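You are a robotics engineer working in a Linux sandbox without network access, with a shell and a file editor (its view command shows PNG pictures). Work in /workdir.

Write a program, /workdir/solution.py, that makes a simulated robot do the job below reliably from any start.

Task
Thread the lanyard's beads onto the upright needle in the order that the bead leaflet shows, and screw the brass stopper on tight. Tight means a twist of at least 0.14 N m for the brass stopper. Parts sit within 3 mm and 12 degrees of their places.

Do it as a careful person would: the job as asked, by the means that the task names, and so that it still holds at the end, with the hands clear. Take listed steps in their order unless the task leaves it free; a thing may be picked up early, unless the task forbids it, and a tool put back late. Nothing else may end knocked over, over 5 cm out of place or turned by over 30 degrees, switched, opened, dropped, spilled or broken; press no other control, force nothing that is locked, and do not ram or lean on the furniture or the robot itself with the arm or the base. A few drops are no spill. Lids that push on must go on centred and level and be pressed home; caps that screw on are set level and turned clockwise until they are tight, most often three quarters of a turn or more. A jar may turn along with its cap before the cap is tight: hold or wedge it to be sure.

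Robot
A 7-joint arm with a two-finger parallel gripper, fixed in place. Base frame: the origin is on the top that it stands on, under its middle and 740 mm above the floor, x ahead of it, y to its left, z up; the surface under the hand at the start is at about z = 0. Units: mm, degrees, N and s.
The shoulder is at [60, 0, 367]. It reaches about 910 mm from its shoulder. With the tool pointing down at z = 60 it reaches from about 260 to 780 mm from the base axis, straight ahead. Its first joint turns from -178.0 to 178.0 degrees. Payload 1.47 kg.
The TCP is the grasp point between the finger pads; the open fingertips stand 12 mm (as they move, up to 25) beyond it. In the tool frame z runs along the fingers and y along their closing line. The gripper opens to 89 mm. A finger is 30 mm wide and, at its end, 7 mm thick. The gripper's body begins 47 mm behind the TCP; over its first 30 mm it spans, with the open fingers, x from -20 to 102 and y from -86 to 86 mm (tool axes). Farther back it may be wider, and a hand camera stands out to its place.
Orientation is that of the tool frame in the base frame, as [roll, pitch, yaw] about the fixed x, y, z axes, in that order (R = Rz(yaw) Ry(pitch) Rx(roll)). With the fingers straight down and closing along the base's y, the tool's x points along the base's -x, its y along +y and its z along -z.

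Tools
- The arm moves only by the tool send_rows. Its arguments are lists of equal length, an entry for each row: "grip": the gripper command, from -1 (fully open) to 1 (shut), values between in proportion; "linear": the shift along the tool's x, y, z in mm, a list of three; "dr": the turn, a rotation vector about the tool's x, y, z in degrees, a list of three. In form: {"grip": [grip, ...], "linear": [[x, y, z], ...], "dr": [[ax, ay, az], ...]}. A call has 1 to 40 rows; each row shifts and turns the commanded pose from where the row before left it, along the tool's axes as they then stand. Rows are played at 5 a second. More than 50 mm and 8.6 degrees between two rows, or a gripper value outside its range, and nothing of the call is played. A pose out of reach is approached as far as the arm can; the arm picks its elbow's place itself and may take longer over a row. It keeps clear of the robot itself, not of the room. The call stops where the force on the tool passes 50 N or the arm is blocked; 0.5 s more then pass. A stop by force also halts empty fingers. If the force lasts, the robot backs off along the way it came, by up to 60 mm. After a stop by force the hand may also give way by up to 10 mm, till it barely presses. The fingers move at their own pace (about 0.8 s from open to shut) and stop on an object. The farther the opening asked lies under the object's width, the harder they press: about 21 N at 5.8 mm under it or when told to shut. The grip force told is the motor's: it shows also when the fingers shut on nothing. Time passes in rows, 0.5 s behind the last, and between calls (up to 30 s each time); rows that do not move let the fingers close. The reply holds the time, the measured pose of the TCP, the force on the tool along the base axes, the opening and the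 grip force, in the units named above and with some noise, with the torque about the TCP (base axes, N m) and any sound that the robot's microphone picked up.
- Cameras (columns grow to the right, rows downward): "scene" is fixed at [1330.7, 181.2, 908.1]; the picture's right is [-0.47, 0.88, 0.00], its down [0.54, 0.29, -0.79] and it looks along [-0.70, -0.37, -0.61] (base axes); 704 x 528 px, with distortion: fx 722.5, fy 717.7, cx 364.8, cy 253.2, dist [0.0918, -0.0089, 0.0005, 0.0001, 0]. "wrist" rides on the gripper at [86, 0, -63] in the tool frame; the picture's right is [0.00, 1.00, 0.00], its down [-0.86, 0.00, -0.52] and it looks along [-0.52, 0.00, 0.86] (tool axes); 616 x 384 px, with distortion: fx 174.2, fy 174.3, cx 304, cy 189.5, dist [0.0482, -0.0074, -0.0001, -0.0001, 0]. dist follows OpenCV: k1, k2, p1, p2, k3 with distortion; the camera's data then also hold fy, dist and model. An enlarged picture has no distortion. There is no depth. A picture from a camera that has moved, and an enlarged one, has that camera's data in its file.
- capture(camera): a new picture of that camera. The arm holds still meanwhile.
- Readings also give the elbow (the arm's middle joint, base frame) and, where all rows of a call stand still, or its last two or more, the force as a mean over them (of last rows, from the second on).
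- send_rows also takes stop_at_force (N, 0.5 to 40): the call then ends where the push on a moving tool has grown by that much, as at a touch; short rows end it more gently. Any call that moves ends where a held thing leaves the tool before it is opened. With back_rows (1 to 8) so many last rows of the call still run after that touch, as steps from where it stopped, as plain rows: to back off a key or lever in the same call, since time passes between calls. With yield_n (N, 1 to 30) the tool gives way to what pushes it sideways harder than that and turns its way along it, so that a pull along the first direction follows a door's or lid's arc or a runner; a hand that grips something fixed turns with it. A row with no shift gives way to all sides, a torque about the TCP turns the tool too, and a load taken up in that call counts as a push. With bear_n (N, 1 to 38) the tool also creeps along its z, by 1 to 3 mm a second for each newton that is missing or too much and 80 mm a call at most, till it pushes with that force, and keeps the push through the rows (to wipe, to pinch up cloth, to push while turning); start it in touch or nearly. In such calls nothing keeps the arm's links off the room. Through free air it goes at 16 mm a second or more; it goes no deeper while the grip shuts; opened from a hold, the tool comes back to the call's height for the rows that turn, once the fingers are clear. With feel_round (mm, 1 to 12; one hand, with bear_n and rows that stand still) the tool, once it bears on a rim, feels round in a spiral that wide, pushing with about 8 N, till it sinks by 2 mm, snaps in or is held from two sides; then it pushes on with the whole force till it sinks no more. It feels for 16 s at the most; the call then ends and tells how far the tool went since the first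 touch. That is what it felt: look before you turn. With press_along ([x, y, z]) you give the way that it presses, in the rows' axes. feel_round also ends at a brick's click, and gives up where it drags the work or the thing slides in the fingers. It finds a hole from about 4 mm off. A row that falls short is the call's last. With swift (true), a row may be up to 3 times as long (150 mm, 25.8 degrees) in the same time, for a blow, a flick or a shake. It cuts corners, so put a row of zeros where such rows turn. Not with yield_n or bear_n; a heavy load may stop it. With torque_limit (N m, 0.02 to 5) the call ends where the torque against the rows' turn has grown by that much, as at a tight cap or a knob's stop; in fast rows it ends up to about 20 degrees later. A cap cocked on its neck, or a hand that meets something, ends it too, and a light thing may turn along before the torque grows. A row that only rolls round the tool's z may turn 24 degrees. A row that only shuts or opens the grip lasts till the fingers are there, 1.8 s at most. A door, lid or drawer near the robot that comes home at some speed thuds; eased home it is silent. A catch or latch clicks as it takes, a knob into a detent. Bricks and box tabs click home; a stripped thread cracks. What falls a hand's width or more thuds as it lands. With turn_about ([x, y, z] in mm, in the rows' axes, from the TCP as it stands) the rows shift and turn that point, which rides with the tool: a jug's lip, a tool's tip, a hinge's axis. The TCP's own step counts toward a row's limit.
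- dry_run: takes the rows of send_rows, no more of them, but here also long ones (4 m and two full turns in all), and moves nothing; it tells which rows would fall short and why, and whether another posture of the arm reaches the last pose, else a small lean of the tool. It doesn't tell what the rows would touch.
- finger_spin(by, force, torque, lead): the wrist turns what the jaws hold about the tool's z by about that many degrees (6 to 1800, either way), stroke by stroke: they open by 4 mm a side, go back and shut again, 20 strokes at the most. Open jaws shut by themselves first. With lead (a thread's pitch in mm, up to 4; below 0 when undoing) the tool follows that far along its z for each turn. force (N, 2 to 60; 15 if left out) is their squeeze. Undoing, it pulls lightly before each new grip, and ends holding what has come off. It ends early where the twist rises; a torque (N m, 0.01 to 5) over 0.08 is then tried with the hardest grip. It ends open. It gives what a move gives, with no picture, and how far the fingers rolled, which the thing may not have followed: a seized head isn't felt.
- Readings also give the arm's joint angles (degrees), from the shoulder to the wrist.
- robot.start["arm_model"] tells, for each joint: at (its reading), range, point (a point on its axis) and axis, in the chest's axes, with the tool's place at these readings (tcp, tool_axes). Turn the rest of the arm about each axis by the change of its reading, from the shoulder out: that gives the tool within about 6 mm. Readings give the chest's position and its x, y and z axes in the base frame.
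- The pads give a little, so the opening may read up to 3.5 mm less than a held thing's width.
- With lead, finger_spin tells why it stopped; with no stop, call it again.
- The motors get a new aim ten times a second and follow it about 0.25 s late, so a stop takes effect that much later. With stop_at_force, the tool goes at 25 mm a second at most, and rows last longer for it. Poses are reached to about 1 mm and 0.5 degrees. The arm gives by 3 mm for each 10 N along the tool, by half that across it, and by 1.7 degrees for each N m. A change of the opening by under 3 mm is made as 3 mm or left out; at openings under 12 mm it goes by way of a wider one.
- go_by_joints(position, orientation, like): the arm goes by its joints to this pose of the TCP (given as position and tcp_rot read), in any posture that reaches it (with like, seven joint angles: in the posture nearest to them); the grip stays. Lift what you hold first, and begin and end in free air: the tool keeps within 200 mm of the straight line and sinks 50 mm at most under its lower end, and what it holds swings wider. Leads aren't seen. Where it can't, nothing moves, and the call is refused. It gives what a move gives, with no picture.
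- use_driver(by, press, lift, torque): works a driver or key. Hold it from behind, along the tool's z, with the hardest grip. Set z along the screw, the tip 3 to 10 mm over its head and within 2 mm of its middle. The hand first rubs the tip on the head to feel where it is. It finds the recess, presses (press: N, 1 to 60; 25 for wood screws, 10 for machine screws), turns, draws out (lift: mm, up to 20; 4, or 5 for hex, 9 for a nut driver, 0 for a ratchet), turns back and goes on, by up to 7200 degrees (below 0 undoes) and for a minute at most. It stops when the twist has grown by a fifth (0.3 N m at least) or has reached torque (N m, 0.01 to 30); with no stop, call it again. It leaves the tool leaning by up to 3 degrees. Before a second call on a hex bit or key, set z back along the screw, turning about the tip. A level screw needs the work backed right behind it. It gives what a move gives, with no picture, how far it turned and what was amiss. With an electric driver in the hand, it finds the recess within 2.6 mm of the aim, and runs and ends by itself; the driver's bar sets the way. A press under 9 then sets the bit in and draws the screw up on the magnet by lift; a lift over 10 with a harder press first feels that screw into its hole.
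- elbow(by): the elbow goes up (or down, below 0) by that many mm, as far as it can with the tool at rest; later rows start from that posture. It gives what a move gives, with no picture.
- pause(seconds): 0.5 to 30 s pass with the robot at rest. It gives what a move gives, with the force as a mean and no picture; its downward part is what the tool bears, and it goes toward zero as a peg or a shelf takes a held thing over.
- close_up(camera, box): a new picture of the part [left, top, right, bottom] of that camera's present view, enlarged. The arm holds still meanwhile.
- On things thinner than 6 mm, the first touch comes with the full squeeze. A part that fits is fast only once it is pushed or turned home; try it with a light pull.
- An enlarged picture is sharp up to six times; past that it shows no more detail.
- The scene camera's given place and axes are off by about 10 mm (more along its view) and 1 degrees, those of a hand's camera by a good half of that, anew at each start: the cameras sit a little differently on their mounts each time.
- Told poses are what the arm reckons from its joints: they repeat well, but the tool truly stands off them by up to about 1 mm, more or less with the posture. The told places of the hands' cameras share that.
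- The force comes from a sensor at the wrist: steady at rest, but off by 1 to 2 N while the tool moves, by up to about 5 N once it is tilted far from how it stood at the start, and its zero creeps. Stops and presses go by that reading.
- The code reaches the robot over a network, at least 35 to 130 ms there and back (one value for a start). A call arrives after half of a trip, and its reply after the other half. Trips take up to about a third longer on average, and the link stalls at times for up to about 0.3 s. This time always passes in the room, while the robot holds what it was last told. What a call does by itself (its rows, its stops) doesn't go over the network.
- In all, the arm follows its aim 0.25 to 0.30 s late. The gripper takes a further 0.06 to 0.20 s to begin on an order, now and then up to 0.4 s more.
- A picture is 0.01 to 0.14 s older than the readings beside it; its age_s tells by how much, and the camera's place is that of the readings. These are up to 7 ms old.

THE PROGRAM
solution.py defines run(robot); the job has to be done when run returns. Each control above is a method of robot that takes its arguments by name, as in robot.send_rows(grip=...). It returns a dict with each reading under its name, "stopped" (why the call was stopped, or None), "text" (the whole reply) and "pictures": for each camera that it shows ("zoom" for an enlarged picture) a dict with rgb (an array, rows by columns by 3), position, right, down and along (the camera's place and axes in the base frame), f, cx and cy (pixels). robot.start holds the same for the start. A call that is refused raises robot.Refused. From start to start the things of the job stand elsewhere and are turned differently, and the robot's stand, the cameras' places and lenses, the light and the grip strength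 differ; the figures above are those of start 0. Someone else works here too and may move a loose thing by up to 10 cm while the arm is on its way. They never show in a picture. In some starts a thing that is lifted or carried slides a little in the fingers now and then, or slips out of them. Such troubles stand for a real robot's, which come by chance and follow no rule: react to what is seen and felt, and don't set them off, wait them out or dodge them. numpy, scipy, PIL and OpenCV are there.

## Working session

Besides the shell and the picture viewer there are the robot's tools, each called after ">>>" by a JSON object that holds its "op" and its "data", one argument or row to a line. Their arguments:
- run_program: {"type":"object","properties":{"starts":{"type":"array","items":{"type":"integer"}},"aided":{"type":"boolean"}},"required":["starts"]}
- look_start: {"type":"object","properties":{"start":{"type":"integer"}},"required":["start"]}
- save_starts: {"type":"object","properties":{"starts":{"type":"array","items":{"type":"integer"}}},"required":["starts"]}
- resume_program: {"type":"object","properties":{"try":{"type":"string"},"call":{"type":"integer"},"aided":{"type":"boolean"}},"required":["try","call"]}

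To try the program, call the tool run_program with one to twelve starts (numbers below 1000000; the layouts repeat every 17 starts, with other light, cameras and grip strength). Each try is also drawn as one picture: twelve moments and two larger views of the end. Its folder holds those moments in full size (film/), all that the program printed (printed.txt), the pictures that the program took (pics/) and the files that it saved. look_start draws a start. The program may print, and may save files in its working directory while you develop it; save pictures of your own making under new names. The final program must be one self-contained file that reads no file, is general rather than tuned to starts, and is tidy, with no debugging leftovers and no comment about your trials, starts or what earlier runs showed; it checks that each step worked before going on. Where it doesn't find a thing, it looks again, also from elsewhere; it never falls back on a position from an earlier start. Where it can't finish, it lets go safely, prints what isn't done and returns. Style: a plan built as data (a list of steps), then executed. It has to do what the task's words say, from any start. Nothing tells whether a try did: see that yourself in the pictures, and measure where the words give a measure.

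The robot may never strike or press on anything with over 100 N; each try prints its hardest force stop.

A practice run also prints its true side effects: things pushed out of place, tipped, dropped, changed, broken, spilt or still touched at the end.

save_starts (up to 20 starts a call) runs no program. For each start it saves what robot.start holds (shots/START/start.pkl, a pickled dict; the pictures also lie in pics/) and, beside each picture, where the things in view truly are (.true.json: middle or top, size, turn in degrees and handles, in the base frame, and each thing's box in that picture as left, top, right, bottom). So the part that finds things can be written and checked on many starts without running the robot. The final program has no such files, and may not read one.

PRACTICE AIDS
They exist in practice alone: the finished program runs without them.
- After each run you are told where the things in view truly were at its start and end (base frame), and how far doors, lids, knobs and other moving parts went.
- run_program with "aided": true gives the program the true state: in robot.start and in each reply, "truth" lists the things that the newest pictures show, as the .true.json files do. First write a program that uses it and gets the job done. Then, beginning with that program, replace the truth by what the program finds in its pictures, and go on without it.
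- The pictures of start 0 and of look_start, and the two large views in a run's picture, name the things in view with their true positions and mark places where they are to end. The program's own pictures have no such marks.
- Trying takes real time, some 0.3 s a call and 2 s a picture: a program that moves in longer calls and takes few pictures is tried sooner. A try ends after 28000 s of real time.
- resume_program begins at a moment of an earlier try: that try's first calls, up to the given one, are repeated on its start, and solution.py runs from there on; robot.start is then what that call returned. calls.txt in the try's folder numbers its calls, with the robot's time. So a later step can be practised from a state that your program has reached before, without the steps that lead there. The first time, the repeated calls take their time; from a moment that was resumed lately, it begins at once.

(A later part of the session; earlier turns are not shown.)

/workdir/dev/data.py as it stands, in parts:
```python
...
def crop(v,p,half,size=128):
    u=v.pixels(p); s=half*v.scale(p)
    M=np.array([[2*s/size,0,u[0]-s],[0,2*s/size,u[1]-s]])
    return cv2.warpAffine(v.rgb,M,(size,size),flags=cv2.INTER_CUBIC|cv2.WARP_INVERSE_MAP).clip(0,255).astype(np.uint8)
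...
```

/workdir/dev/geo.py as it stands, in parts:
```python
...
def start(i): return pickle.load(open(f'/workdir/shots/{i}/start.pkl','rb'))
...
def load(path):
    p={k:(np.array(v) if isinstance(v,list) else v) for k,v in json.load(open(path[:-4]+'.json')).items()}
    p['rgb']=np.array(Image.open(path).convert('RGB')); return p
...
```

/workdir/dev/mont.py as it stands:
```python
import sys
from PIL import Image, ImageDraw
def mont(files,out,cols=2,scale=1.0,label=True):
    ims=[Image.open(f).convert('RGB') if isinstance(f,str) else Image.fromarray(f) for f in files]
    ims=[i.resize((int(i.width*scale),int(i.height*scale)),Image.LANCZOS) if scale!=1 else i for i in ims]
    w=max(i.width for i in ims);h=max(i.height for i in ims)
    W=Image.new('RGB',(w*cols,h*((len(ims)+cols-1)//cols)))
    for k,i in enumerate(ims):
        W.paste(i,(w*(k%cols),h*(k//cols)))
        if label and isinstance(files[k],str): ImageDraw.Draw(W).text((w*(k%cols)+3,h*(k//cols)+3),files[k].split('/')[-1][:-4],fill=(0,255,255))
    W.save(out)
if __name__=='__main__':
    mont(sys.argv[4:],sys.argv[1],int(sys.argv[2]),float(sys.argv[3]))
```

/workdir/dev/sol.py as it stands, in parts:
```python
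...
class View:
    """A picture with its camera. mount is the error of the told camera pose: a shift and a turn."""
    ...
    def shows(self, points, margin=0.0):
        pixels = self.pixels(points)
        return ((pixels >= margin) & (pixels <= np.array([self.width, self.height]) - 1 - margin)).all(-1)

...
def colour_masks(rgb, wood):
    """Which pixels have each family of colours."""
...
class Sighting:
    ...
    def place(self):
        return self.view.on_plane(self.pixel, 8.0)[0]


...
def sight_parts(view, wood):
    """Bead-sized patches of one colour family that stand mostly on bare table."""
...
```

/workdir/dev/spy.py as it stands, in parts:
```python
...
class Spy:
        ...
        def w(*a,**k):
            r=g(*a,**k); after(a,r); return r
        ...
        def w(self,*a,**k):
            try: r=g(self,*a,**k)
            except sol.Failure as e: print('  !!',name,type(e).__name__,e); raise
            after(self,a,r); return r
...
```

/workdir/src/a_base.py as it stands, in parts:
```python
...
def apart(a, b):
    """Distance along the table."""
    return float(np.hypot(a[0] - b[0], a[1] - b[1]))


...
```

>>> {"op": "run_program", "data": {
  "starts": [102,116,117],
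  "aided": true
}}

```text
start 102: the program ran to its end; ended at 540 s after 251 calls; force stops 0; side effects: none; picture: runs/013_start102/film.png
truly, at the start (base frame, mm): disc bead middle [644.0, -385.0, 5.0], turned 147.0 degrees; round bead middle [423.0, -307.0, 9.0], turned -36.0 degrees; barrel bead middle [567.0, -204.0, 10.0], turned 36.0 degrees; hex bead middle [394.0, -427.0, 8.0], turned 11.0 degrees; round bead middle [469.0, -384.0, 9.0], turned 34.0 degrees; hex bead middle [550.0, -397.0, 8.0], turned -41.0 degrees; barrel bead middle [601.0, -275.0, 10.0], turned 102.0 degrees; round bead middle [300.0, -257.0, 9.0], turned 50.0 degrees; disc bead middle [390.0, -379.0, 5.0], turned 57.0 degrees; brass stopper middle [631.0, -139.0, 8.0], turned -57.0 degrees; blue strand middle [155.0, -325.0, 4.0]; blue cord plug middle [150.0, -451.0, 7.0], turned 180.0 degrees; blue cord plug middle [150.0, -199.0, 7.0], turned -180.0 degrees; orange strand middle [98.0, -325.0, 4.0]
truly, at the end (base frame, mm): disc bead middle [515.0, -325.0, 157.0], turned 158.0 degrees; round bead middle [514.0, -325.0, 39.0], turned -25.0 degrees; hex bead middle [516.0, -325.0, 75.0], turned -1.0 degrees; round bead middle [515.0, -325.0, 91.0], turned 82.0 degrees; hex bead middle [516.0, -325.0, 108.0], turned 0.0 degrees; barrel bead middle [514.0, -325.0, 125.0], turned -51.0 degrees; round bead middle [514.0, -326.0, 144.0], turned 65.0 degrees; disc bead middle [515.0, -325.0, 25.0], turned 54.0 degrees; brass stopper middle [515.0, -325.0, 170.0], turned -139.0 degrees; bead leaflet middle [513.0, -591.0, 133.0], turned -180.0 degrees

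start 116: the program ran to its end; ended at 142 s after 123 calls; force stops 0; side effects: none; picture: runs/013_start116/film.png
truly, at the start (base frame, mm): disc bead middle [556.0, -317.0, 5.0], turned -49.0 degrees; round bead middle [444.0, -174.0, 9.0], turned 66.0 degrees; barrel bead middle [618.0, -319.0, 10.0], turned 115.0 degrees; hex bead middle [489.0, -317.0, 8.0], turned 167.0 degrees; round bead middle [741.0, -297.0, 9.0], turned 54.0 degrees; hex bead middle [654.0, -108.0, 8.0], turned 78.0 degrees; barrel bead middle [689.0, -293.0, 10.0], turned -43.0 degrees; round bead middle [462.0, -258.0, 9.0], turned -133.0 degrees; disc bead middle [601.0, -217.0, 5.0], turned -131.0 degrees; brass stopper middle [345.0, -115.0, 8.0], turned 0.0 degrees; bead leaflet middle [566.0, -537.0, 133.0], turned -178.0 degrees; blue strand middle [205.0, -275.0, 4.0]; blue cord plug middle [200.0, -401.0, 7.0], turned 180.0 degrees; blue cord plug middle [200.0, -149.0, 7.0], turned -180.0 degrees; orange strand middle [148.0, -275.0, 4.0]
truly, at the end (base frame, mm): disc bead middle [556.0, -317.0, 5.0], turned -49.0 degrees; round bead middle [444.0, -174.0, 9.0], turned 66.0 degrees; barrel bead middle [618.0, -319.0, 10.0], turned 115.0 degrees; hex bead middle [489.0, -317.0, 8.0], turned 167.0 degrees; round bead middle [741.0, -297.0, 9.0], turned 54.0 degrees; hex bead middle [654.0, -108.0, 8.0], turned 78.0 degrees; barrel bead middle [689.0, -293.0, 10.0], turned -43.0 degrees; round bead middle [462.0, -258.0, 9.0], turned -133.0 degrees; disc bead middle [601.0, -217.0, 5.0], turned -131.0 degrees; brass stopper middle [345.0, -115.0, 8.0], turned 0.0 degrees; bead leaflet middle [566.0, -537.0, 133.0], turned -178.0 degrees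; blue cord plug middle [200.0, -149.0, 7.0], turned -180.0 degrees; blue strand middle [205.0, -275.0, 4.0]

start 117: the program ran to its end; ended at 188 s after 129 calls; force stops 0; side effects: none; picture: runs/013_start117/film.png
truly, at the start (base frame, mm): disc bead middle [463.0, 63.0, 5.0], turned -11.0 degrees; round bead middle [606.0, 201.0, 9.0], turned 144.0 degrees; barrel bead middle [680.0, 297.0, 10.0], turned 66.0 degrees; hex bead middle [397.0, 89.0, 8.0], turned 128.0 degrees; round bead middle [415.0, 365.0, 9.0], turned -72.0 degrees; hex bead middle [377.0, 255.0, 8.0], turned -125.0 degrees; barrel bead middle [683.0, 225.0, 10.0], turned 33.0 degrees; round bead middle [682.0, 106.0, 9.0], turned -77.0 degrees; disc bead middle [481.0, 280.0, 5.0], turned 95.0 degrees; brass stopper middle [639.0, 151.0, 8.0], turned 39.0 degrees
truly, at the end (base frame, mm): disc bead middle [406.0, 8.0, 5.0], turned 7.0 degrees; round bead middle [523.0, 134.0, 39.0], turned 122.0 degrees; barrel bead middle [400.0, -187.0, 9.0], turned 141.0 degrees; hex bead middle [397.0, 89.0, 8.0], turned 128.0 degrees; round bead middle [415.0, 365.0, 9.0], turned -72.0 degrees; hex bead middle [377.0, 255.0, 8.0], turned -125.0 degrees; barrel bead middle [683.0, 225.0, 10.0], turned 33.0 degrees; round bead middle [682.0, 106.0, 9.0], turned -77.0 degrees; disc bead middle [523.0, 134.0, 25.0], turned -20.0 degrees; brass stopper middle [639.0, 151.0, 8.0], turned 39.0 degrees; blue cord plug middle [354.0, -213.0, 7.0], turned -135.0 degrees; orange cord plug middle [314.0, -253.0, 7.0], turned -135.0 degrees; blue strand middle [269.0, -120.0, 4.0]; bead leaflet middle [710.0, -52.0, 133.0], turned -135.0 degrees; orange strand middle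 [229.0, -160.0, 4.0]
```

```bash
cd /workdir; python3 dev/lg.py 013
```

```text
===== 013_start102
|needle [514.93 -326.16 0. ] -35.90000000 
#37 black disc |thread(0,0,0.0,40) |hand [-0.85 0.71 0. ] tilt 0 mis 0.03 |entered 8.4 felt [-0.57 -0.36] p2 |seen True 
#54 orange round |thread(0,0,0.0,37) |hand [-0.88 0.71 0.02] tilt 0 mis 0.11 |entered 9.1 felt [-0. -0.14] p1 |seen True 
#69 blue barrel |thread(0,0,0.0,34) |hand [-0.41 0.56 0.03] tilt 0 mis 0.14 |entered 9.8 felt [-0.05 -0.29] p1 |seen True 
#84 yellow hex |thread(34,0,0.0,36) |hand [-0.61 0.47 -0. ] tilt 0 mis 0.06 |entered 8.8 felt [-0.26 0.06] p1 |seen True 
#99 red round |thread(-50,0,0.0,37) |hand [0.05 0.04 0.02] tilt 0 mis 0.10 |entered 9.0 felt [0.09 0.07] p1 |seen True 
#114 green hex |thread(-31,0,0.0,36) |hand [-0.74 0.37 0.01] tilt 0 mis 0.05 |entered 8.6 felt [-0.39 -0.1 ] p2 |seen True 
#130 orange barrel |thread(0,0,0.0,34) 
    #138 212.5 send_r16  [526.0, -319.6, 225.6] [-179.9, -0.3, -34.9] F [-0.3, 0.0, 0.3] w 0.0  stopped in row 13: the held thing left the tool; the commanded pose is 
#138  orange barrel: it slipped out of the fingers |examined reddish [476.71 -484.12 10.45] orange barrel bead True |shift(-31,60,-8.3,34) |spot [424.66, -406.97, 27.3 ] 60 |examined reddish [436.52 -419.42 10.42] orange barrel bead True |thread(0,0,0.0,34) |hand [-0.29 0.42 0.03] tilt 0 mis 0.09 |entered 8.4 felt [-0.13 0.27] p1 |seen True 
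#177 blue round |thread(0,0,0.0,37) |hand [-0.04 0.32 0.01] tilt 0 mis 0.11 |entered 9.1 felt [0.17 0.64] p1 |seen True 
#193 black disc |thread(0,0,0.0,40) |hand [-0.7 0.49 -0. ] tilt 0 mis 0.03 |entered 9.5 felt [-2.02 1.12] p5 |seen True 
#216 screw the brass stopper tight |thread(0,0,0.0,37) 
    #224 352.2 send_r21  [592.6, -197.9, 225.7] [-179.8, -0.4, -20.8] F [-0.9, -0.1, 0.8] w 0.0  stopped in row 12: the held thing left the tool; the commanded pose is 
#224  brass stopper: it slipped out of the fingers |examined yellowish [612.54 -173.27 7.38] brass stopper True |thread(-30,0,0.0,37) |hand [-0.77 0.59 -0.02] tilt 0 mis 0.16 |entered 5.2 felt [-0.27 0.61] p1 
    #244 439.9 finger0 {'by': 1080, 'force': 20, 'torque': 0.2, 'lead': 0.7} [514.5, -326.2, 190.9] [179.6, 0.4, -176.1] F [-0.5, 0.0, 0.4] w 33.5   ['fingers rolled: 1040.0'] 
    #245 508.4 finger0 {'by': 1080, 'force': 20, 'torque': 0.2, 'lead': 0.7} [514.8, -326.3, 189.2] [-180.0, 1.2, -176.5] F [-0.6, -0.4, 0.3] w 33.5   ['fingers rolled: 1080.0'] 
    #246 532.1 finger0 {'by': 1080, 'force': 20, 'torque': 0.2, 'lead': 0.7} [513.7, -326.4, 189.7] [-179.2, 1.0, -117.9] F [-0.5, 0.0, 0.5] w 31.6  the twist at the wrist rose to the torque asked for ['fingers rolled: 163.0'] |seen True 
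#251 Thes are threaded and the stopper is tight. 
#251 real 237 s, cpu 17 
===== 013_start116
|needle [565.53 -274.72 0. ] 1.1006981331 
#121  !! take_stock Failure the parts on the table could not be matched with the leaflet 
#121 Stopped: the parts on the table could not be matched with the leaflet. Not done: read the leaflet and match the parts with it 
#121 No is threaded and the stopper is not on. 
#123 real 77 s, cpu 15 
===== 013_start117
|needle [523.4 133.75 0. ] 1.099999999999 
#37 black disc |thread(20,0,0.0,40) 
#39  !! pick Mishap it is no longer there 
#39  black disc: it is no longer there |thread(-30,0,0.0,40) 
    #47 61.9 send_r20  [482.0, 279.8, 226.8] [-179.9, -0.3, 3.6] F [-0.1, -0.1, -0.1] w 0.0  stopped in row 10: the held thing left the tool; the commanded pose is 
#47  black disc: it slipped out of the fingers |examined black [449.19 286.98 4.95] black disc bead True |thread(20,0,0.0,40) |hand [-0.01 -0.16 -0.01] tilt 0 mis 0.07 |entered 9.3 felt [-0.1 0.15] p1 |seen True 
#69 orange round |thread(0,0,0.0,37) |hand [0.14 -0.25 -0. ] tilt 0 mis 0.11 |entered 8.9 felt [0.34 -0.44] p1 |seen True 
#84 blue barrel |thread(0,0,0.0,34) 
#92  blue barrel: it slipped out of the fingers |seen False |seen False |seen False 
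#98  blue barrel: it is not on the needle 
#127 Stopped: the blue barrel was not found. Not done: blue barrel; yellow hex; red round; green hex; orange barrel; blue round; black disc; screw the brass stopper tight 
#129 real 98 s, cpu 12 
```

```bash
cd /workdir; c(){ sed 's/\[-\?[0-9]*, -\?[0-9]*, -\?[0-9]*, -\?[0-9]*, -\?[0-9]*, -\?[0-9]*, -\?[0-9]*\]//; s/the force on the tool changed.*//' | cut -c1-170; }; sed -n '/#20[1-9] /,/#215/p' runs/013_start102/log.txt | c | head -22; echo; sed -n '/#89 /,/#127/p' runs/013_start117/log.txt | c | grep -v pic; ls runs/013_start116/pics | head -100 | grep png | tr '\n' ' '; sed -n '/read the/,/#50/p' runs/013_start116/log.txt | c
```

```text
    #201 320.6 send_r18  [513.8, -325.5, 225.2] [179.8, -0.2, -35.5] F [-0.5, 0.1, 0.3] w 24.0   
    #202 pic
  >> hand [-0.7   0.49 -0.  ] disc [ 513.11 -325.12  203.61] tilt 0 brg 0 mis 0.03 sc -0.08 ('TRUE', 'disc ', array([-0.89, -0.12, -0.39]), 1, 146.0)
    #203 321.9 send_r3  [516.0, -327.4, 203.8] [-179.8, 0.0, -36.0] F [-0.7, -0.1, 0.1] w 24.0   
    #204 324.0 send_r8 {'stop_at_force': 6.0} [515.8, -326.9, 197.8] [-179.8, 0.0, -36.0] F [-0.8, 0.6, 0.7] w 24.0  stopped in row 8: 
    #205 325.3 send_r4 {'stop_at_force': 6.0} [515.7, -326.9, 197.7] [-179.8, 0.0, -36.0] F [-0.8, 0.4, 0.7] w 24.0  stopped in row 4: 
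    #206 326.1 send_r1  [516.4, -326.5, 204.5] [-179.7, 0.0, -36.0] F [-0.7, 0.0, 0.2] w 24.0   
    #207 327.1 send_r2  [517.1, -328.7, 204.3] [179.8, -0.3, -36.0] F [-0.7, 0.0, 0.1] w 24.0   
    #208 329.2 send_r9 {'stop_at_force': 6.0} [517.5, -328.3, 198.7] [179.8, -0.3, -36.0] F [-0.6, 0.4, 0.8] w 24.0  stopped in row 8: 
    #209 330.6 send_r5 {'stop_at_force': 6.0} [517.3, -328.6, 198.6] [179.8, -0.3, -36.0] F [-0.7, 0.4, 0.8] w 24.0  stopped in row 4: 
    #210 331.4 send_r1  [517.5, -328.2, 204.8] [179.8, -0.3, -36.0] F [-0.6, -0.1, 0.2] w 24.0   
    #211 332.4 send_r2  [513.2, -325.8, 204.5] [179.9, 0.4, -36.0] F [-0.7, -0.1, 0.2] w 24.0   
    #212 334.8 send_r9 {'stop_at_force': 6.0} [513.7, -325.6, 191.4] [-180.0, 0.3, -36.0] F [1.7, 0.5, 0.6] w 24.0   
  >> entered 9.5 felt [-2.02  1.12]
    #213 335.8 send_r2 {'stop_at_force': 6.0} [514.3, -325.5, 184.4] [180.0, 0.4, -36.0] F [0.5, 0.1, 0.8] w 24.0   
    #214 337.3 send_r3  [513.4, -325.7, 184.7] [-180.0, 0.3, -36.0] F [-0.6, 0.2, 0.3] w 36.9   
    #215 338.9 send_r5  [518.6, -329.0, 226.0] [-180.0, 0.0, -35.9] F [-0.6, -0.1, 0.2] w 36.9   

    #89 128.3 send_r6 {'stop_at_force': 3.0} [679.7, 296.4, 24.2] [-180.0, 0.0, 25.6] F [-0.4, 0.1, 0.1] w 33.1  stopped in row 6: 
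    #90 129.3 send_r2  [679.5, 296.7, 26.6] [-180.0, 0.0, 25.6] F [-0.5, -0.1, -0.1] w 33.1   
    #91 130.8 send_r3  [679.5, 296.7, 26.5] [-180.0, 0.0, 25.6] F [-0.5, -0.1, -0.3] w 17.6   
  >> held [ 0.07  0.   16.42] table -0.84
    #92 135.9 send_r22  [523.9, 133.4, 225.0] [180.0, 0.0, 1.1] F [-0.4, -0.2, -0.1] w 4.3   
  blue barrel bead: it slipped out of the fingers
    #93 137.5 send_r5  [599.3, 135.2, 226.0] [180.0, 0.0, 1.1] F [-0.4, -0.2, -0.4] w 4.3   
  >> seen False
    #95 140.7 send_r13  [548.0, 205.5, 226.1] [180.0, 0.0, 71.3] F [-0.4, -0.1, -0.3] w 4.3   
  >> seen False
    #97 145.8 send_r22  [549.5, 63.1, 226.7] [-179.8, 0.1, -69.0] F [-0.3, -0.1, -0.1] w 4.3   
  >> seen False
  blue barrel bead: it is not on the needle
    #99 149.5 send_r15  [525.6, 133.2, 368.9] [-180.0, 0.2, 16.1] F [-0.4, 0.1, -0.3] w 4.3   
    #102 153.9 send_r18  [421.9, 229.3, 370.4] [179.9, 0.1, 122.1] F [-0.3, 0.1, -0.3] w 4.3   
    #105 157.8 send_r16  [553.3, 247.2, 369.5] [-180.0, 0.2, 26.9] F [-0.4, 0.0, -0.3] w 4.3   
    #108 160.4 send_r9  [607.6, 53.8, 370.9] [-179.9, 0.1, 5.4] F [-0.3, -0.2, -0.3] w 4.3   
    #111 164.4 send_r16  [489.9, -0.3, 369.1] [-179.7, 0.0, -90.3] F [-0.4, -0.1, -0.6] w 4.3   
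    #115 172.3 send_r35  [301.1, 343.7, 369.0] [-179.9, 0.1, 144.8] F [-0.5, -0.3, -0.1] w 4.7   
    #118 176.7 send_r18  [574.6, 372.7, 369.4] [180.0, 0.2, 36.1] F [-0.4, 0.0, -0.3] w 4.7   
    #121 179.9 send_r12  [620.6, 49.2, 369.2] [-179.8, -0.1, 5.1] F [-0.3, 0.1, -0.3] w 4.3   
    #124 184.5 send_r19  [428.8, -142.1, 370.3] [179.7, 0.0, -111.1] F [-0.4, 0.1, -0.5] w 4.3   
000_scene.png 000_wrist.png 004_zoom.png 005_zoom.png 007_zoom.png 008_zoom.png 011_zoom.png 012_zoom.png 014_zoom.png 015_zoom.png 018_zoom.png 021_zoom.png 023_zoom.png 026_zoom.png 029_zoom.png 030_zoom.png 032_zoom.png 033_zoom.png 034_zoom.png 035_zoom.png 038_zoom.png 039_zoom.png 040_zoom.png 041_zoom.png 043_zoom.png 044_zoom.png 047_zoom.png 048_zoom.png 050_zoom.png 051_zoom.png 054_zoom.png 055_zoom.png 057_zoom.png 058_zoom.png 061_zoom.png 062_zoom.png 064_zoom.png 065_zoom.png 066_zoom.png 067_zoom.png 068_zoom.png 069_zoom.png 070_zoom.png 073_zoom.png 074_zoom.png 076_zoom.png 079_zoom.png 080_zoom.png 082_zoom.png 083_zoom.png read the leaflet and match the parts with it
    #22 39.7 send_r15  [517.8, -347.1, 370.4] [-179.5, -30.0, -82.1] F [-0.5, -0.6, -0.1] w 88.9   
    #23 pic
    #24 pic
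    #25 42.9 send_r8  [489.4, -316.7, 299.8] [179.9, 0.1, -81.6] F [-0.3, -0.1, -0.2] w 88.9   
    #26 pic
    #27 pic
    #28 pic
    #29 pic
    #30 46.1 send_r6  [520.6, -297.0, 299.6] [179.9, 0.2, -62.4] F [-0.4, -0.3, 0.0] w 88.9   
    #31 pic
    #32 pic
    #33 pic
    #34 pic
    #35 49.3 send_r6  [495.4, -186.5, 299.2] [179.7, 0.0, -53.7] F [-0.2, 0.1, 0.1] w 88.9   
    #36 pic
    #37 pic
    #38 54.7 send_r21  [559.0, -80.2, 369.9] [179.7, 0.2, 81.3] F [-0.2, 0.0, -0.1] w 88.9   
    #39 pic
    #40 pic
    #41 59.2 send_r17  [668.2, -180.9, 369.1] [-179.6, 0.2, -16.7] F [-0.4, 0.1, -0.3] w 88.9   
    #42 pic
    #43 pic
    #44 62.1 send_r9  [560.7, -391.4, 371.7] [179.6, -0.1, -37.9] F [-0.1, 0.1, 0.1] w 88.9   
    #45 pic
    #46 pic
    #47 66.6 send_r17  [398.7, -375.0, 369.7] [-179.8, 0.3, -138.0] F [-0.1, 0.1, 0.0] w 88.9   
    #48 pic
    #49 pic
    #50 70.1 send_r12  [568.1, -343.6, 369.4] [179.8, -29.7, -78.9] F [-0.8, -0.2, 0.0] w 88.9   
Stopped: the parts on the table could not be matched with the leaflet. Not done: read the leaflet and match the parts with it
No bead is threaded and the stopper is not on.
take the hand clear
    #122 141.0 send_r1  [495.3, -186.8, 299.4] [179.6, 0.1, -53.5] F [0.0, 0.0, 0.1] w 88.9   
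    #123 142.3 send_r3  [495.3, -186.9, 299.5] [179.6, 0.1, -53.5] F [-0.1, -0.1, -0.1] w 88.9   
real 77 s, cpu 15
```

```bash
cd /workdir; P=runs/013_start116/pics; Q=runs/013_start117/pics; ls $Q | grep png | tail -12 | tr '\n' ' '; python3 dev/mont.py view/m.png 3 0.75 $P/004_zoom.png $P/005_zoom.png $P/007_zoom.png $P/008_zoom.png $P/011_zoom.png $P/012_zoom.png $(ls $Q/*.png | tail -3)
```

```text
135_zoom.png 136_zoom.png 137_scene.png 139_zoom.png 140_zoom.png 143_zoom.png 144_zoom.png 146_zoom.png 147_zoom.png 149_zoom.png 150_zoom.png 151_scene.png 
```

View /workdir/view/m.png

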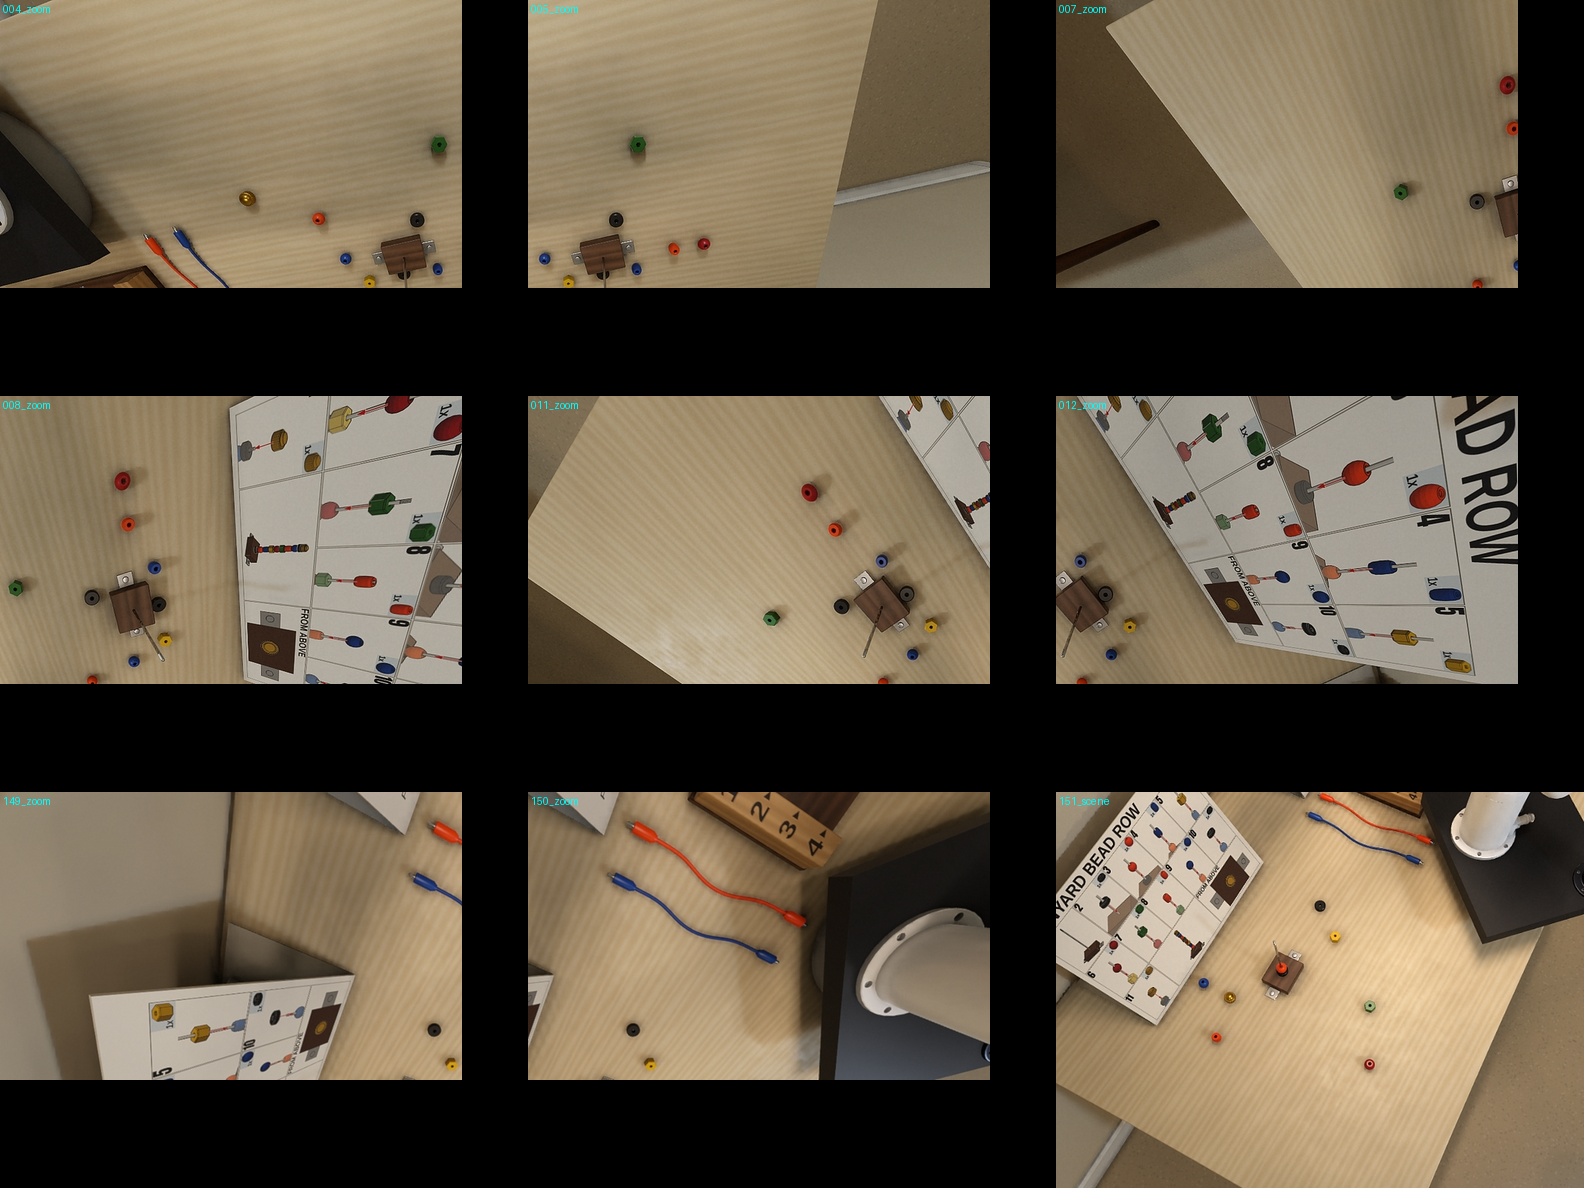

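```bash
cd /workdir; ls runs/013_start117/film; python3 - <<'E'
import json,glob
for f in sorted(glob.glob('runs/013_start117/pics/1[2-5]*.json')):
    print(f.split('/')[-1],end=' ')
E
python3 - <<'E'
import pickle
S=pickle.load(open('/workdir/runs/013_start117/save.pkl','rb')) if 0 else None
E
python3 dev/mont.py view/m.png 3 0.72 $(ls runs/013_start117/film/*.png | tail -6)
```

```text
00_0s.png
01_13s.png
02_32s.png
03_45s.png
04_64s.png
05_76s.png
06_99s.png
07_110s.png
08_131s.png
09_149s.png
10_177s.png
11_188s.png
122_zoom.json 123_zoom.json 125_zoom.json 126_zoom.json 129_zoom.json 130_zoom.json 132_zoom.json 133_zoom.json 135_zoom.json 136_zoom.json 137_scene.json 139_zoom.json 140_zoom.json 143_zoom.json 144_zoom.json 146_zoom.json 147_zoom.json 149_zoom.json 150_zoom.json 151_scene.json 
```

View /workdir/runs/013_start117/film.png

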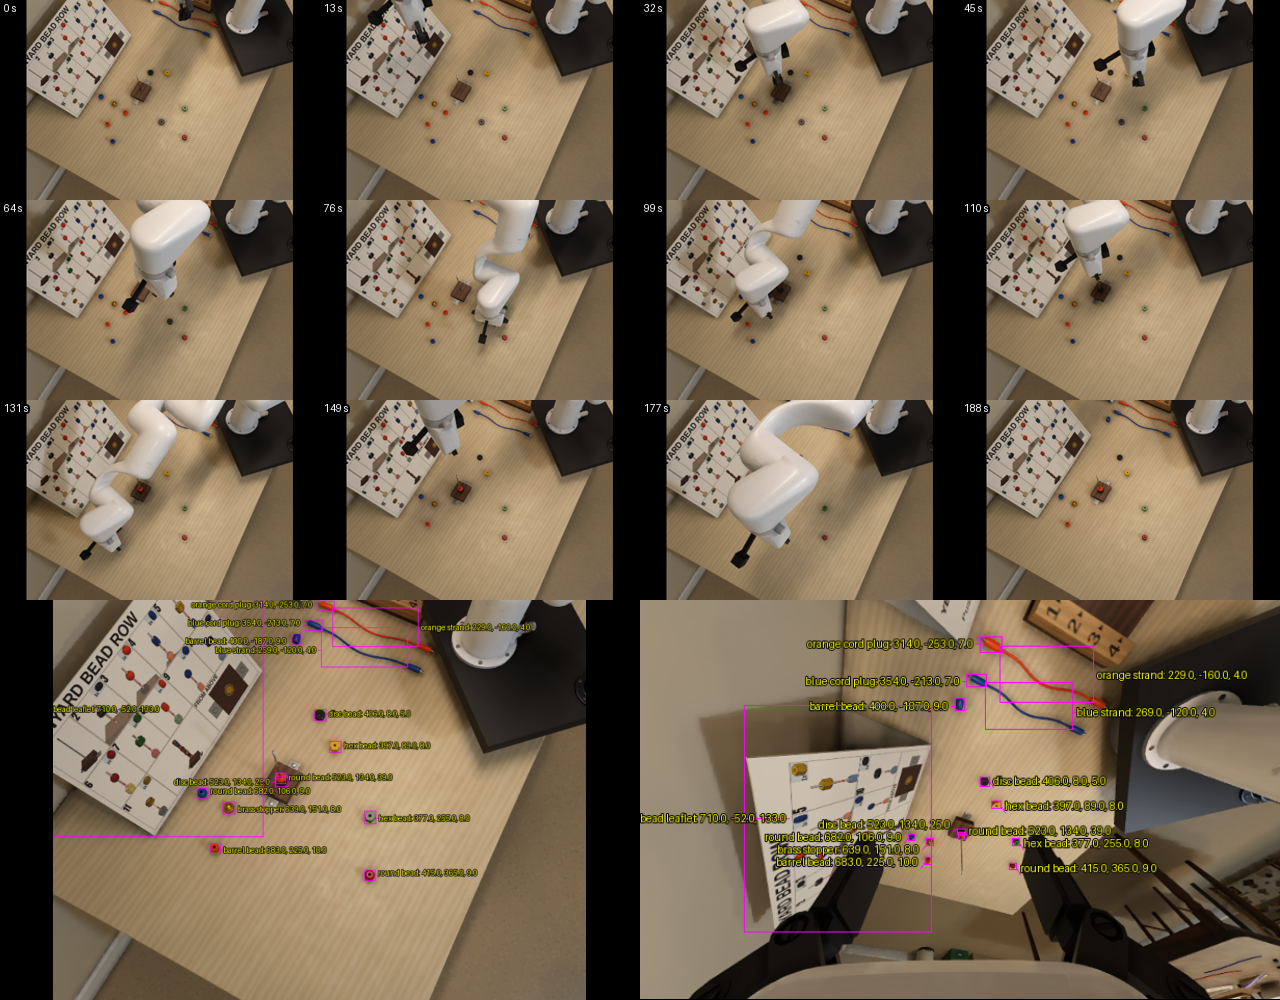

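```bash
cd /workdir; Q=runs/013_start117; python3 dev/mont.py view/m.png 4 0.56 $Q/film/09_149s.png $Q/pics/137_scene.png $Q/film/10_177s.png $Q/film/11_188s.png $Q/pics/122_zoom.png $Q/pics/123_zoom.png $Q/pics/132_zoom.png $Q/pics/133_zoom.png $Q/pics/135_zoom.png $Q/pics/136_zoom.png $Q/pics/146_zoom.png $Q/pics/147_zoom.png; tail -8 $Q/calls.txt | cut -c1-150
```

```text
122 179.9 s close_up
123 180.0 s close_up
124 184.5 s send_rows
125 184.5 s close_up
126 184.6 s close_up
127 184.7 s capture
128 185.6 s send_rows
129 187.5 s send_rows
```

View /workdir/view/m.png

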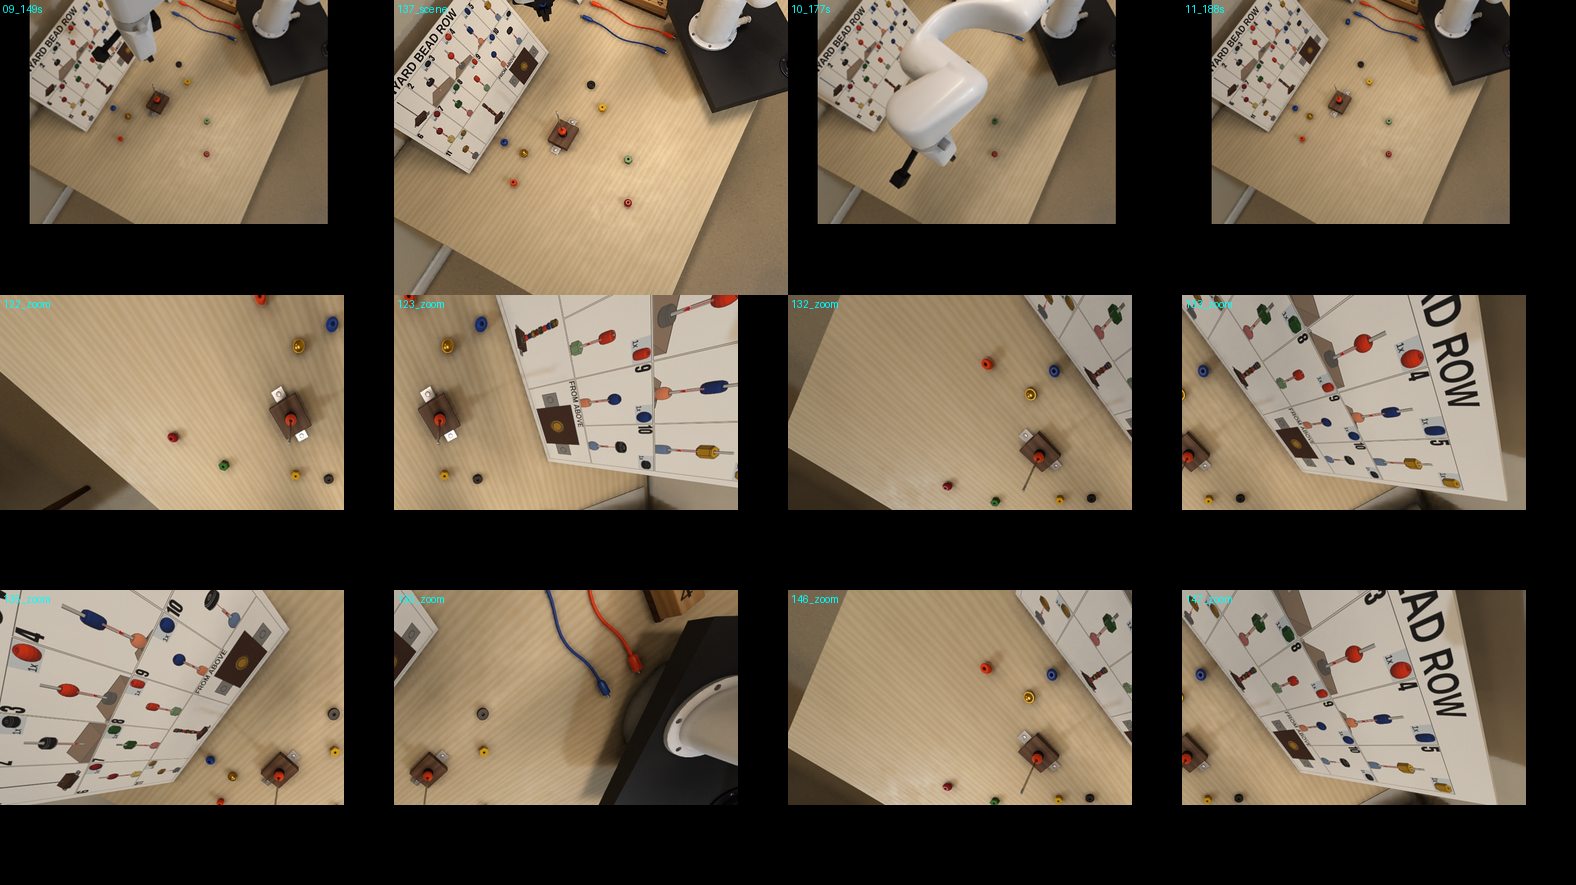

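```bash
cd /workdir; cat > solution.py <<'E'
def run(robot):
    print(robot.start['text'])
    r=robot.capture(camera='wrist')
    print([t for t in r['truth']['things'] if 'barrel' in t['name']] if isinstance(r['truth'],dict) else [t for t in r['truth'] if 'barrel' in t['name']])
    robot.close_up(camera='wrist',box=[200,220,420,384])
    robot.close_up(camera='scene',box=[250,100,450,260])
E
```

```text
(no output)
```

>>> {"op": "resume_program", "data": {
  "try": "013_start117",
  "call": 92,
  "aided": true
}}

```text
start 117: the program ran to its end; ended at 136 s after 3 calls; force stops 0; side effects: row bead is still touched; picture: runs/014_start117/film.png
truly, at the start (base frame, mm): disc bead middle [463.0, 63.0, 5.0], turned -11.0 degrees; round bead middle [606.0, 201.0, 9.0], turned 144.0 degrees; barrel bead middle [680.0, 297.0, 10.0], turned 66.0 degrees; hex bead middle [397.0, 89.0, 8.0], turned 128.0 degrees; round bead middle [415.0, 365.0, 9.0], turned -72.0 degrees; hex bead middle [377.0, 255.0, 8.0], turned -125.0 degrees; barrel bead middle [683.0, 225.0, 10.0], turned 33.0 degrees; round bead middle [682.0, 106.0, 9.0], turned -77.0 degrees; disc bead middle [481.0, 280.0, 5.0], turned 95.0 degrees; brass stopper middle [639.0, 151.0, 8.0], turned 39.0 degrees
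truly, at the end (base frame, mm): disc bead middle [406.0, 8.0, 5.0], turned 7.0 degrees; round bead middle [523.0, 134.0, 39.0], turned 122.0 degrees; barrel bead middle [518.0, 133.0, 255.0], turned 109.0 degrees; hex bead middle [397.0, 89.0, 8.0], turned 128.0 degrees; round bead middle [415.0, 365.0, 9.0], turned -72.0 degrees; hex bead middle [377.0, 255.0, 8.0], turned -125.0 degrees; barrel bead middle [683.0, 225.0, 10.0], turned 33.0 degrees; round bead middle [682.0, 106.0, 9.0], turned -77.0 degrees; disc bead middle [523.0, 134.0, 25.0], turned -20.0 degrees; brass stopper middle [639.0, 151.0, 8.0], turned 39.0 degrees; bead leaflet middle [710.0, -52.0, 133.0], turned -135.0 degrees; blue strand middle [269.0, -120.0, 4.0]; blue cord plug middle [354.0, -213.0, 7.0], turned -135.0 degrees; blue cord plug middle [176.0, -35.0, 7.0], turned -135.0 degrees
time_s: 135.9
position: [523.6, 133.4, 225.1]
tcp_rot: [-180.0, 0.0, 1.1]
ft_force: [-0.4, -0.2, -0.1]
mean force: [-0.58, -0.14, -0.33]
ft_torque: [0.04, -0.07, 0.0]
gripper_width: 4.3
grasp_force: 25.3
joint angles: [10.5, 9.9, 5.7, 122.7, -1.3, 47.4, 15.9]
elbow: [158.9, 24.1, 647.2]
joints allow a turn about the tool's z of: [160.0, -190.0]
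chest position: [-0.0, -0.0, 367.0]
chest axes: [[1.0, 0.0, 0.0], [0.0, 1.0, 0.0], [0.0, 0.0, 1.0]]
[{'name': 'barrel bead', 'centre': [518.0, 133.0, 255.0], 'size': [18.0, 18.0, 20.0], 'yaw': 109.0, 'tilt': 100, 'foot_top_z': [242.0, 269.0]}, {'name': 'barrel bead', 'centre': [683.0, 225.0, 10.0], 'size': [18.0, 18.0, 20.0], 'yaw': 33.0, 'tilt': 0, 'foot_top_z': [0.0, 20.0]}]
```

```bash
cd /workdir; ls runs/014_start117/pics/*.png | tail -3;  python3 dev/mont.py view/m.png 2 1 $(ls runs/014_start117/pics/*.png | tail -3)
```

```text
runs/014_start117/pics/114_wrist.png
runs/014_start117/pics/115_zoom.png
runs/014_start117/pics/116_zoom.png
```

View /workdir/view/m.png

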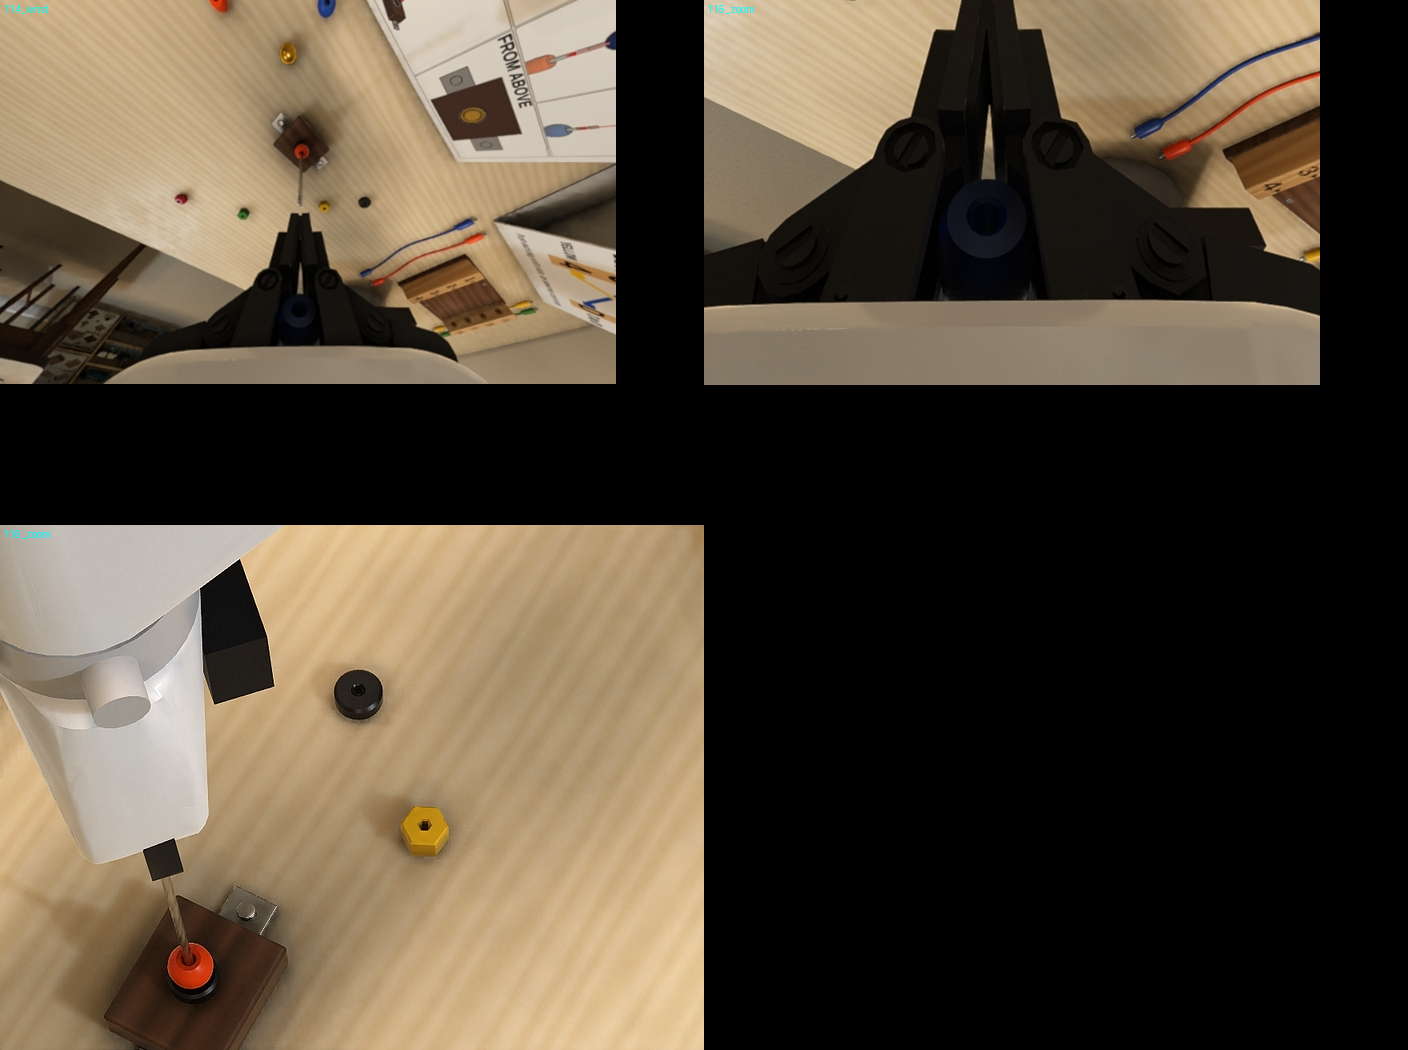

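```bash
cd /workdir; cat > solution.py <<'E'
import sys; sys.path.insert(0,'/workdir/dev')
from spy import run
E
cat >> dev/data.py <<'E'
import pickle as _p
class _U(_p.Unpickler):
    def find_class(s,m,n): return super().find_class(m,n)
def saved(d):
    S=_p.load(open(glob.glob('/workdir/runs/'+d+'*')[0]+'/save.pkl','rb')); return S
def pics(d,mount=None,pat='*_zoom'):
    fs=sorted(glob.glob(glob.glob('/workdir/runs/'+d+'*')[0]+'/pics/'+pat+'.png'))
    return {int(f.split('/')[-1].split('_')[0]):View(load(f),mount) for f in fs}
def pic_of_call(d):
    """call number -> picture number"""
    D=glob.glob('/workdir/runs/'+d+'*')[0]
    calls=[int(l.split()[0]) for l in open(D+'/calls.txt') if l.split() and l.split()[0].isdigit() and l.split()[-1] in('close_up','capture')]
    fs=sorted(int(f.split('/')[-1].split('_')[0]) for f in glob.glob(D+'/pics/*.png')); fs=[n for n in fs if n>0]
    return dict(zip(calls,fs))
E
cat > dev/t1.py <<'E'
from data import *
S=saved('013_start116'); E=S[-1]; V=pics('013_start116',E['mount']); wood=E['wood']; B=E['bench']
print([(p.family,p.place.round()) for p in B.parts]); print(B.needle,B.block_yaw)
p=np.array([556,-317,5.]); ims=[]
for n,v in V.items():
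    if v.shows(p,10) and (v.focal<400 or len(ims)<20):
        s=[(x.family,x.place.round()[:2].tolist()) for x in sight_parts(v,wood) if apart(x.place,p)<20] if v.focal<400 else '-'
        print(n,round(v.focal),s,end='; ')
        a=crop(v,p,30,150); m=colour_masks(v.rgb,wood); w=copy(v); w.rgb=np.dstack([m['black']*255.,m['block']*255.,m['table']*120.]).astype(np.float32)
        ims+= [a,crop(w,p,30,150)]
mont(ims[:40],'/workdir/view/m.png',10)
E
cd dev; python3 t1.py
```

```text
[('blue', array([ 619., -318.,    8.])), ('blue', array([ 462., -257.,    8.])), ('green', array([ 655., -107.,    8.])), ('reddish', array([ 742., -295.,    8.])), ('yellowish', array([ 489., -317.,    8.])), ('reddish', array([ 690., -292.,    8.])), ('reddish', array([ 444., -173.,    8.])), ('yellowish', array([ 346., -115.,    8.])), ('black', array([ 601., -217.,    8.])), ('black', array([ 558., -316.,    8.]))]
[ 565.53 -274.72    0.  ] 180.2101951688528
4 362 []; 5 362 []; 8 362 [('black', [558.0, -316.0])]; 11 362 []; 12 362 []; 14 362 []; 15 362 []; 32 1047 -; 33 1053 -; 34 1059 -; 51 362 [('black', [558.0, -317.0])]; 54 362 []; 55 362 []; 57 362 []; 58 362 []; 79 362 []; 80 362 []; 83 362 []; 86 362 []; 87 362 []; 89 362 []; 90 362 []; 115 362 [('black', [558.0, -317.0])]; 118 362 []; 119 362 []; 
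```

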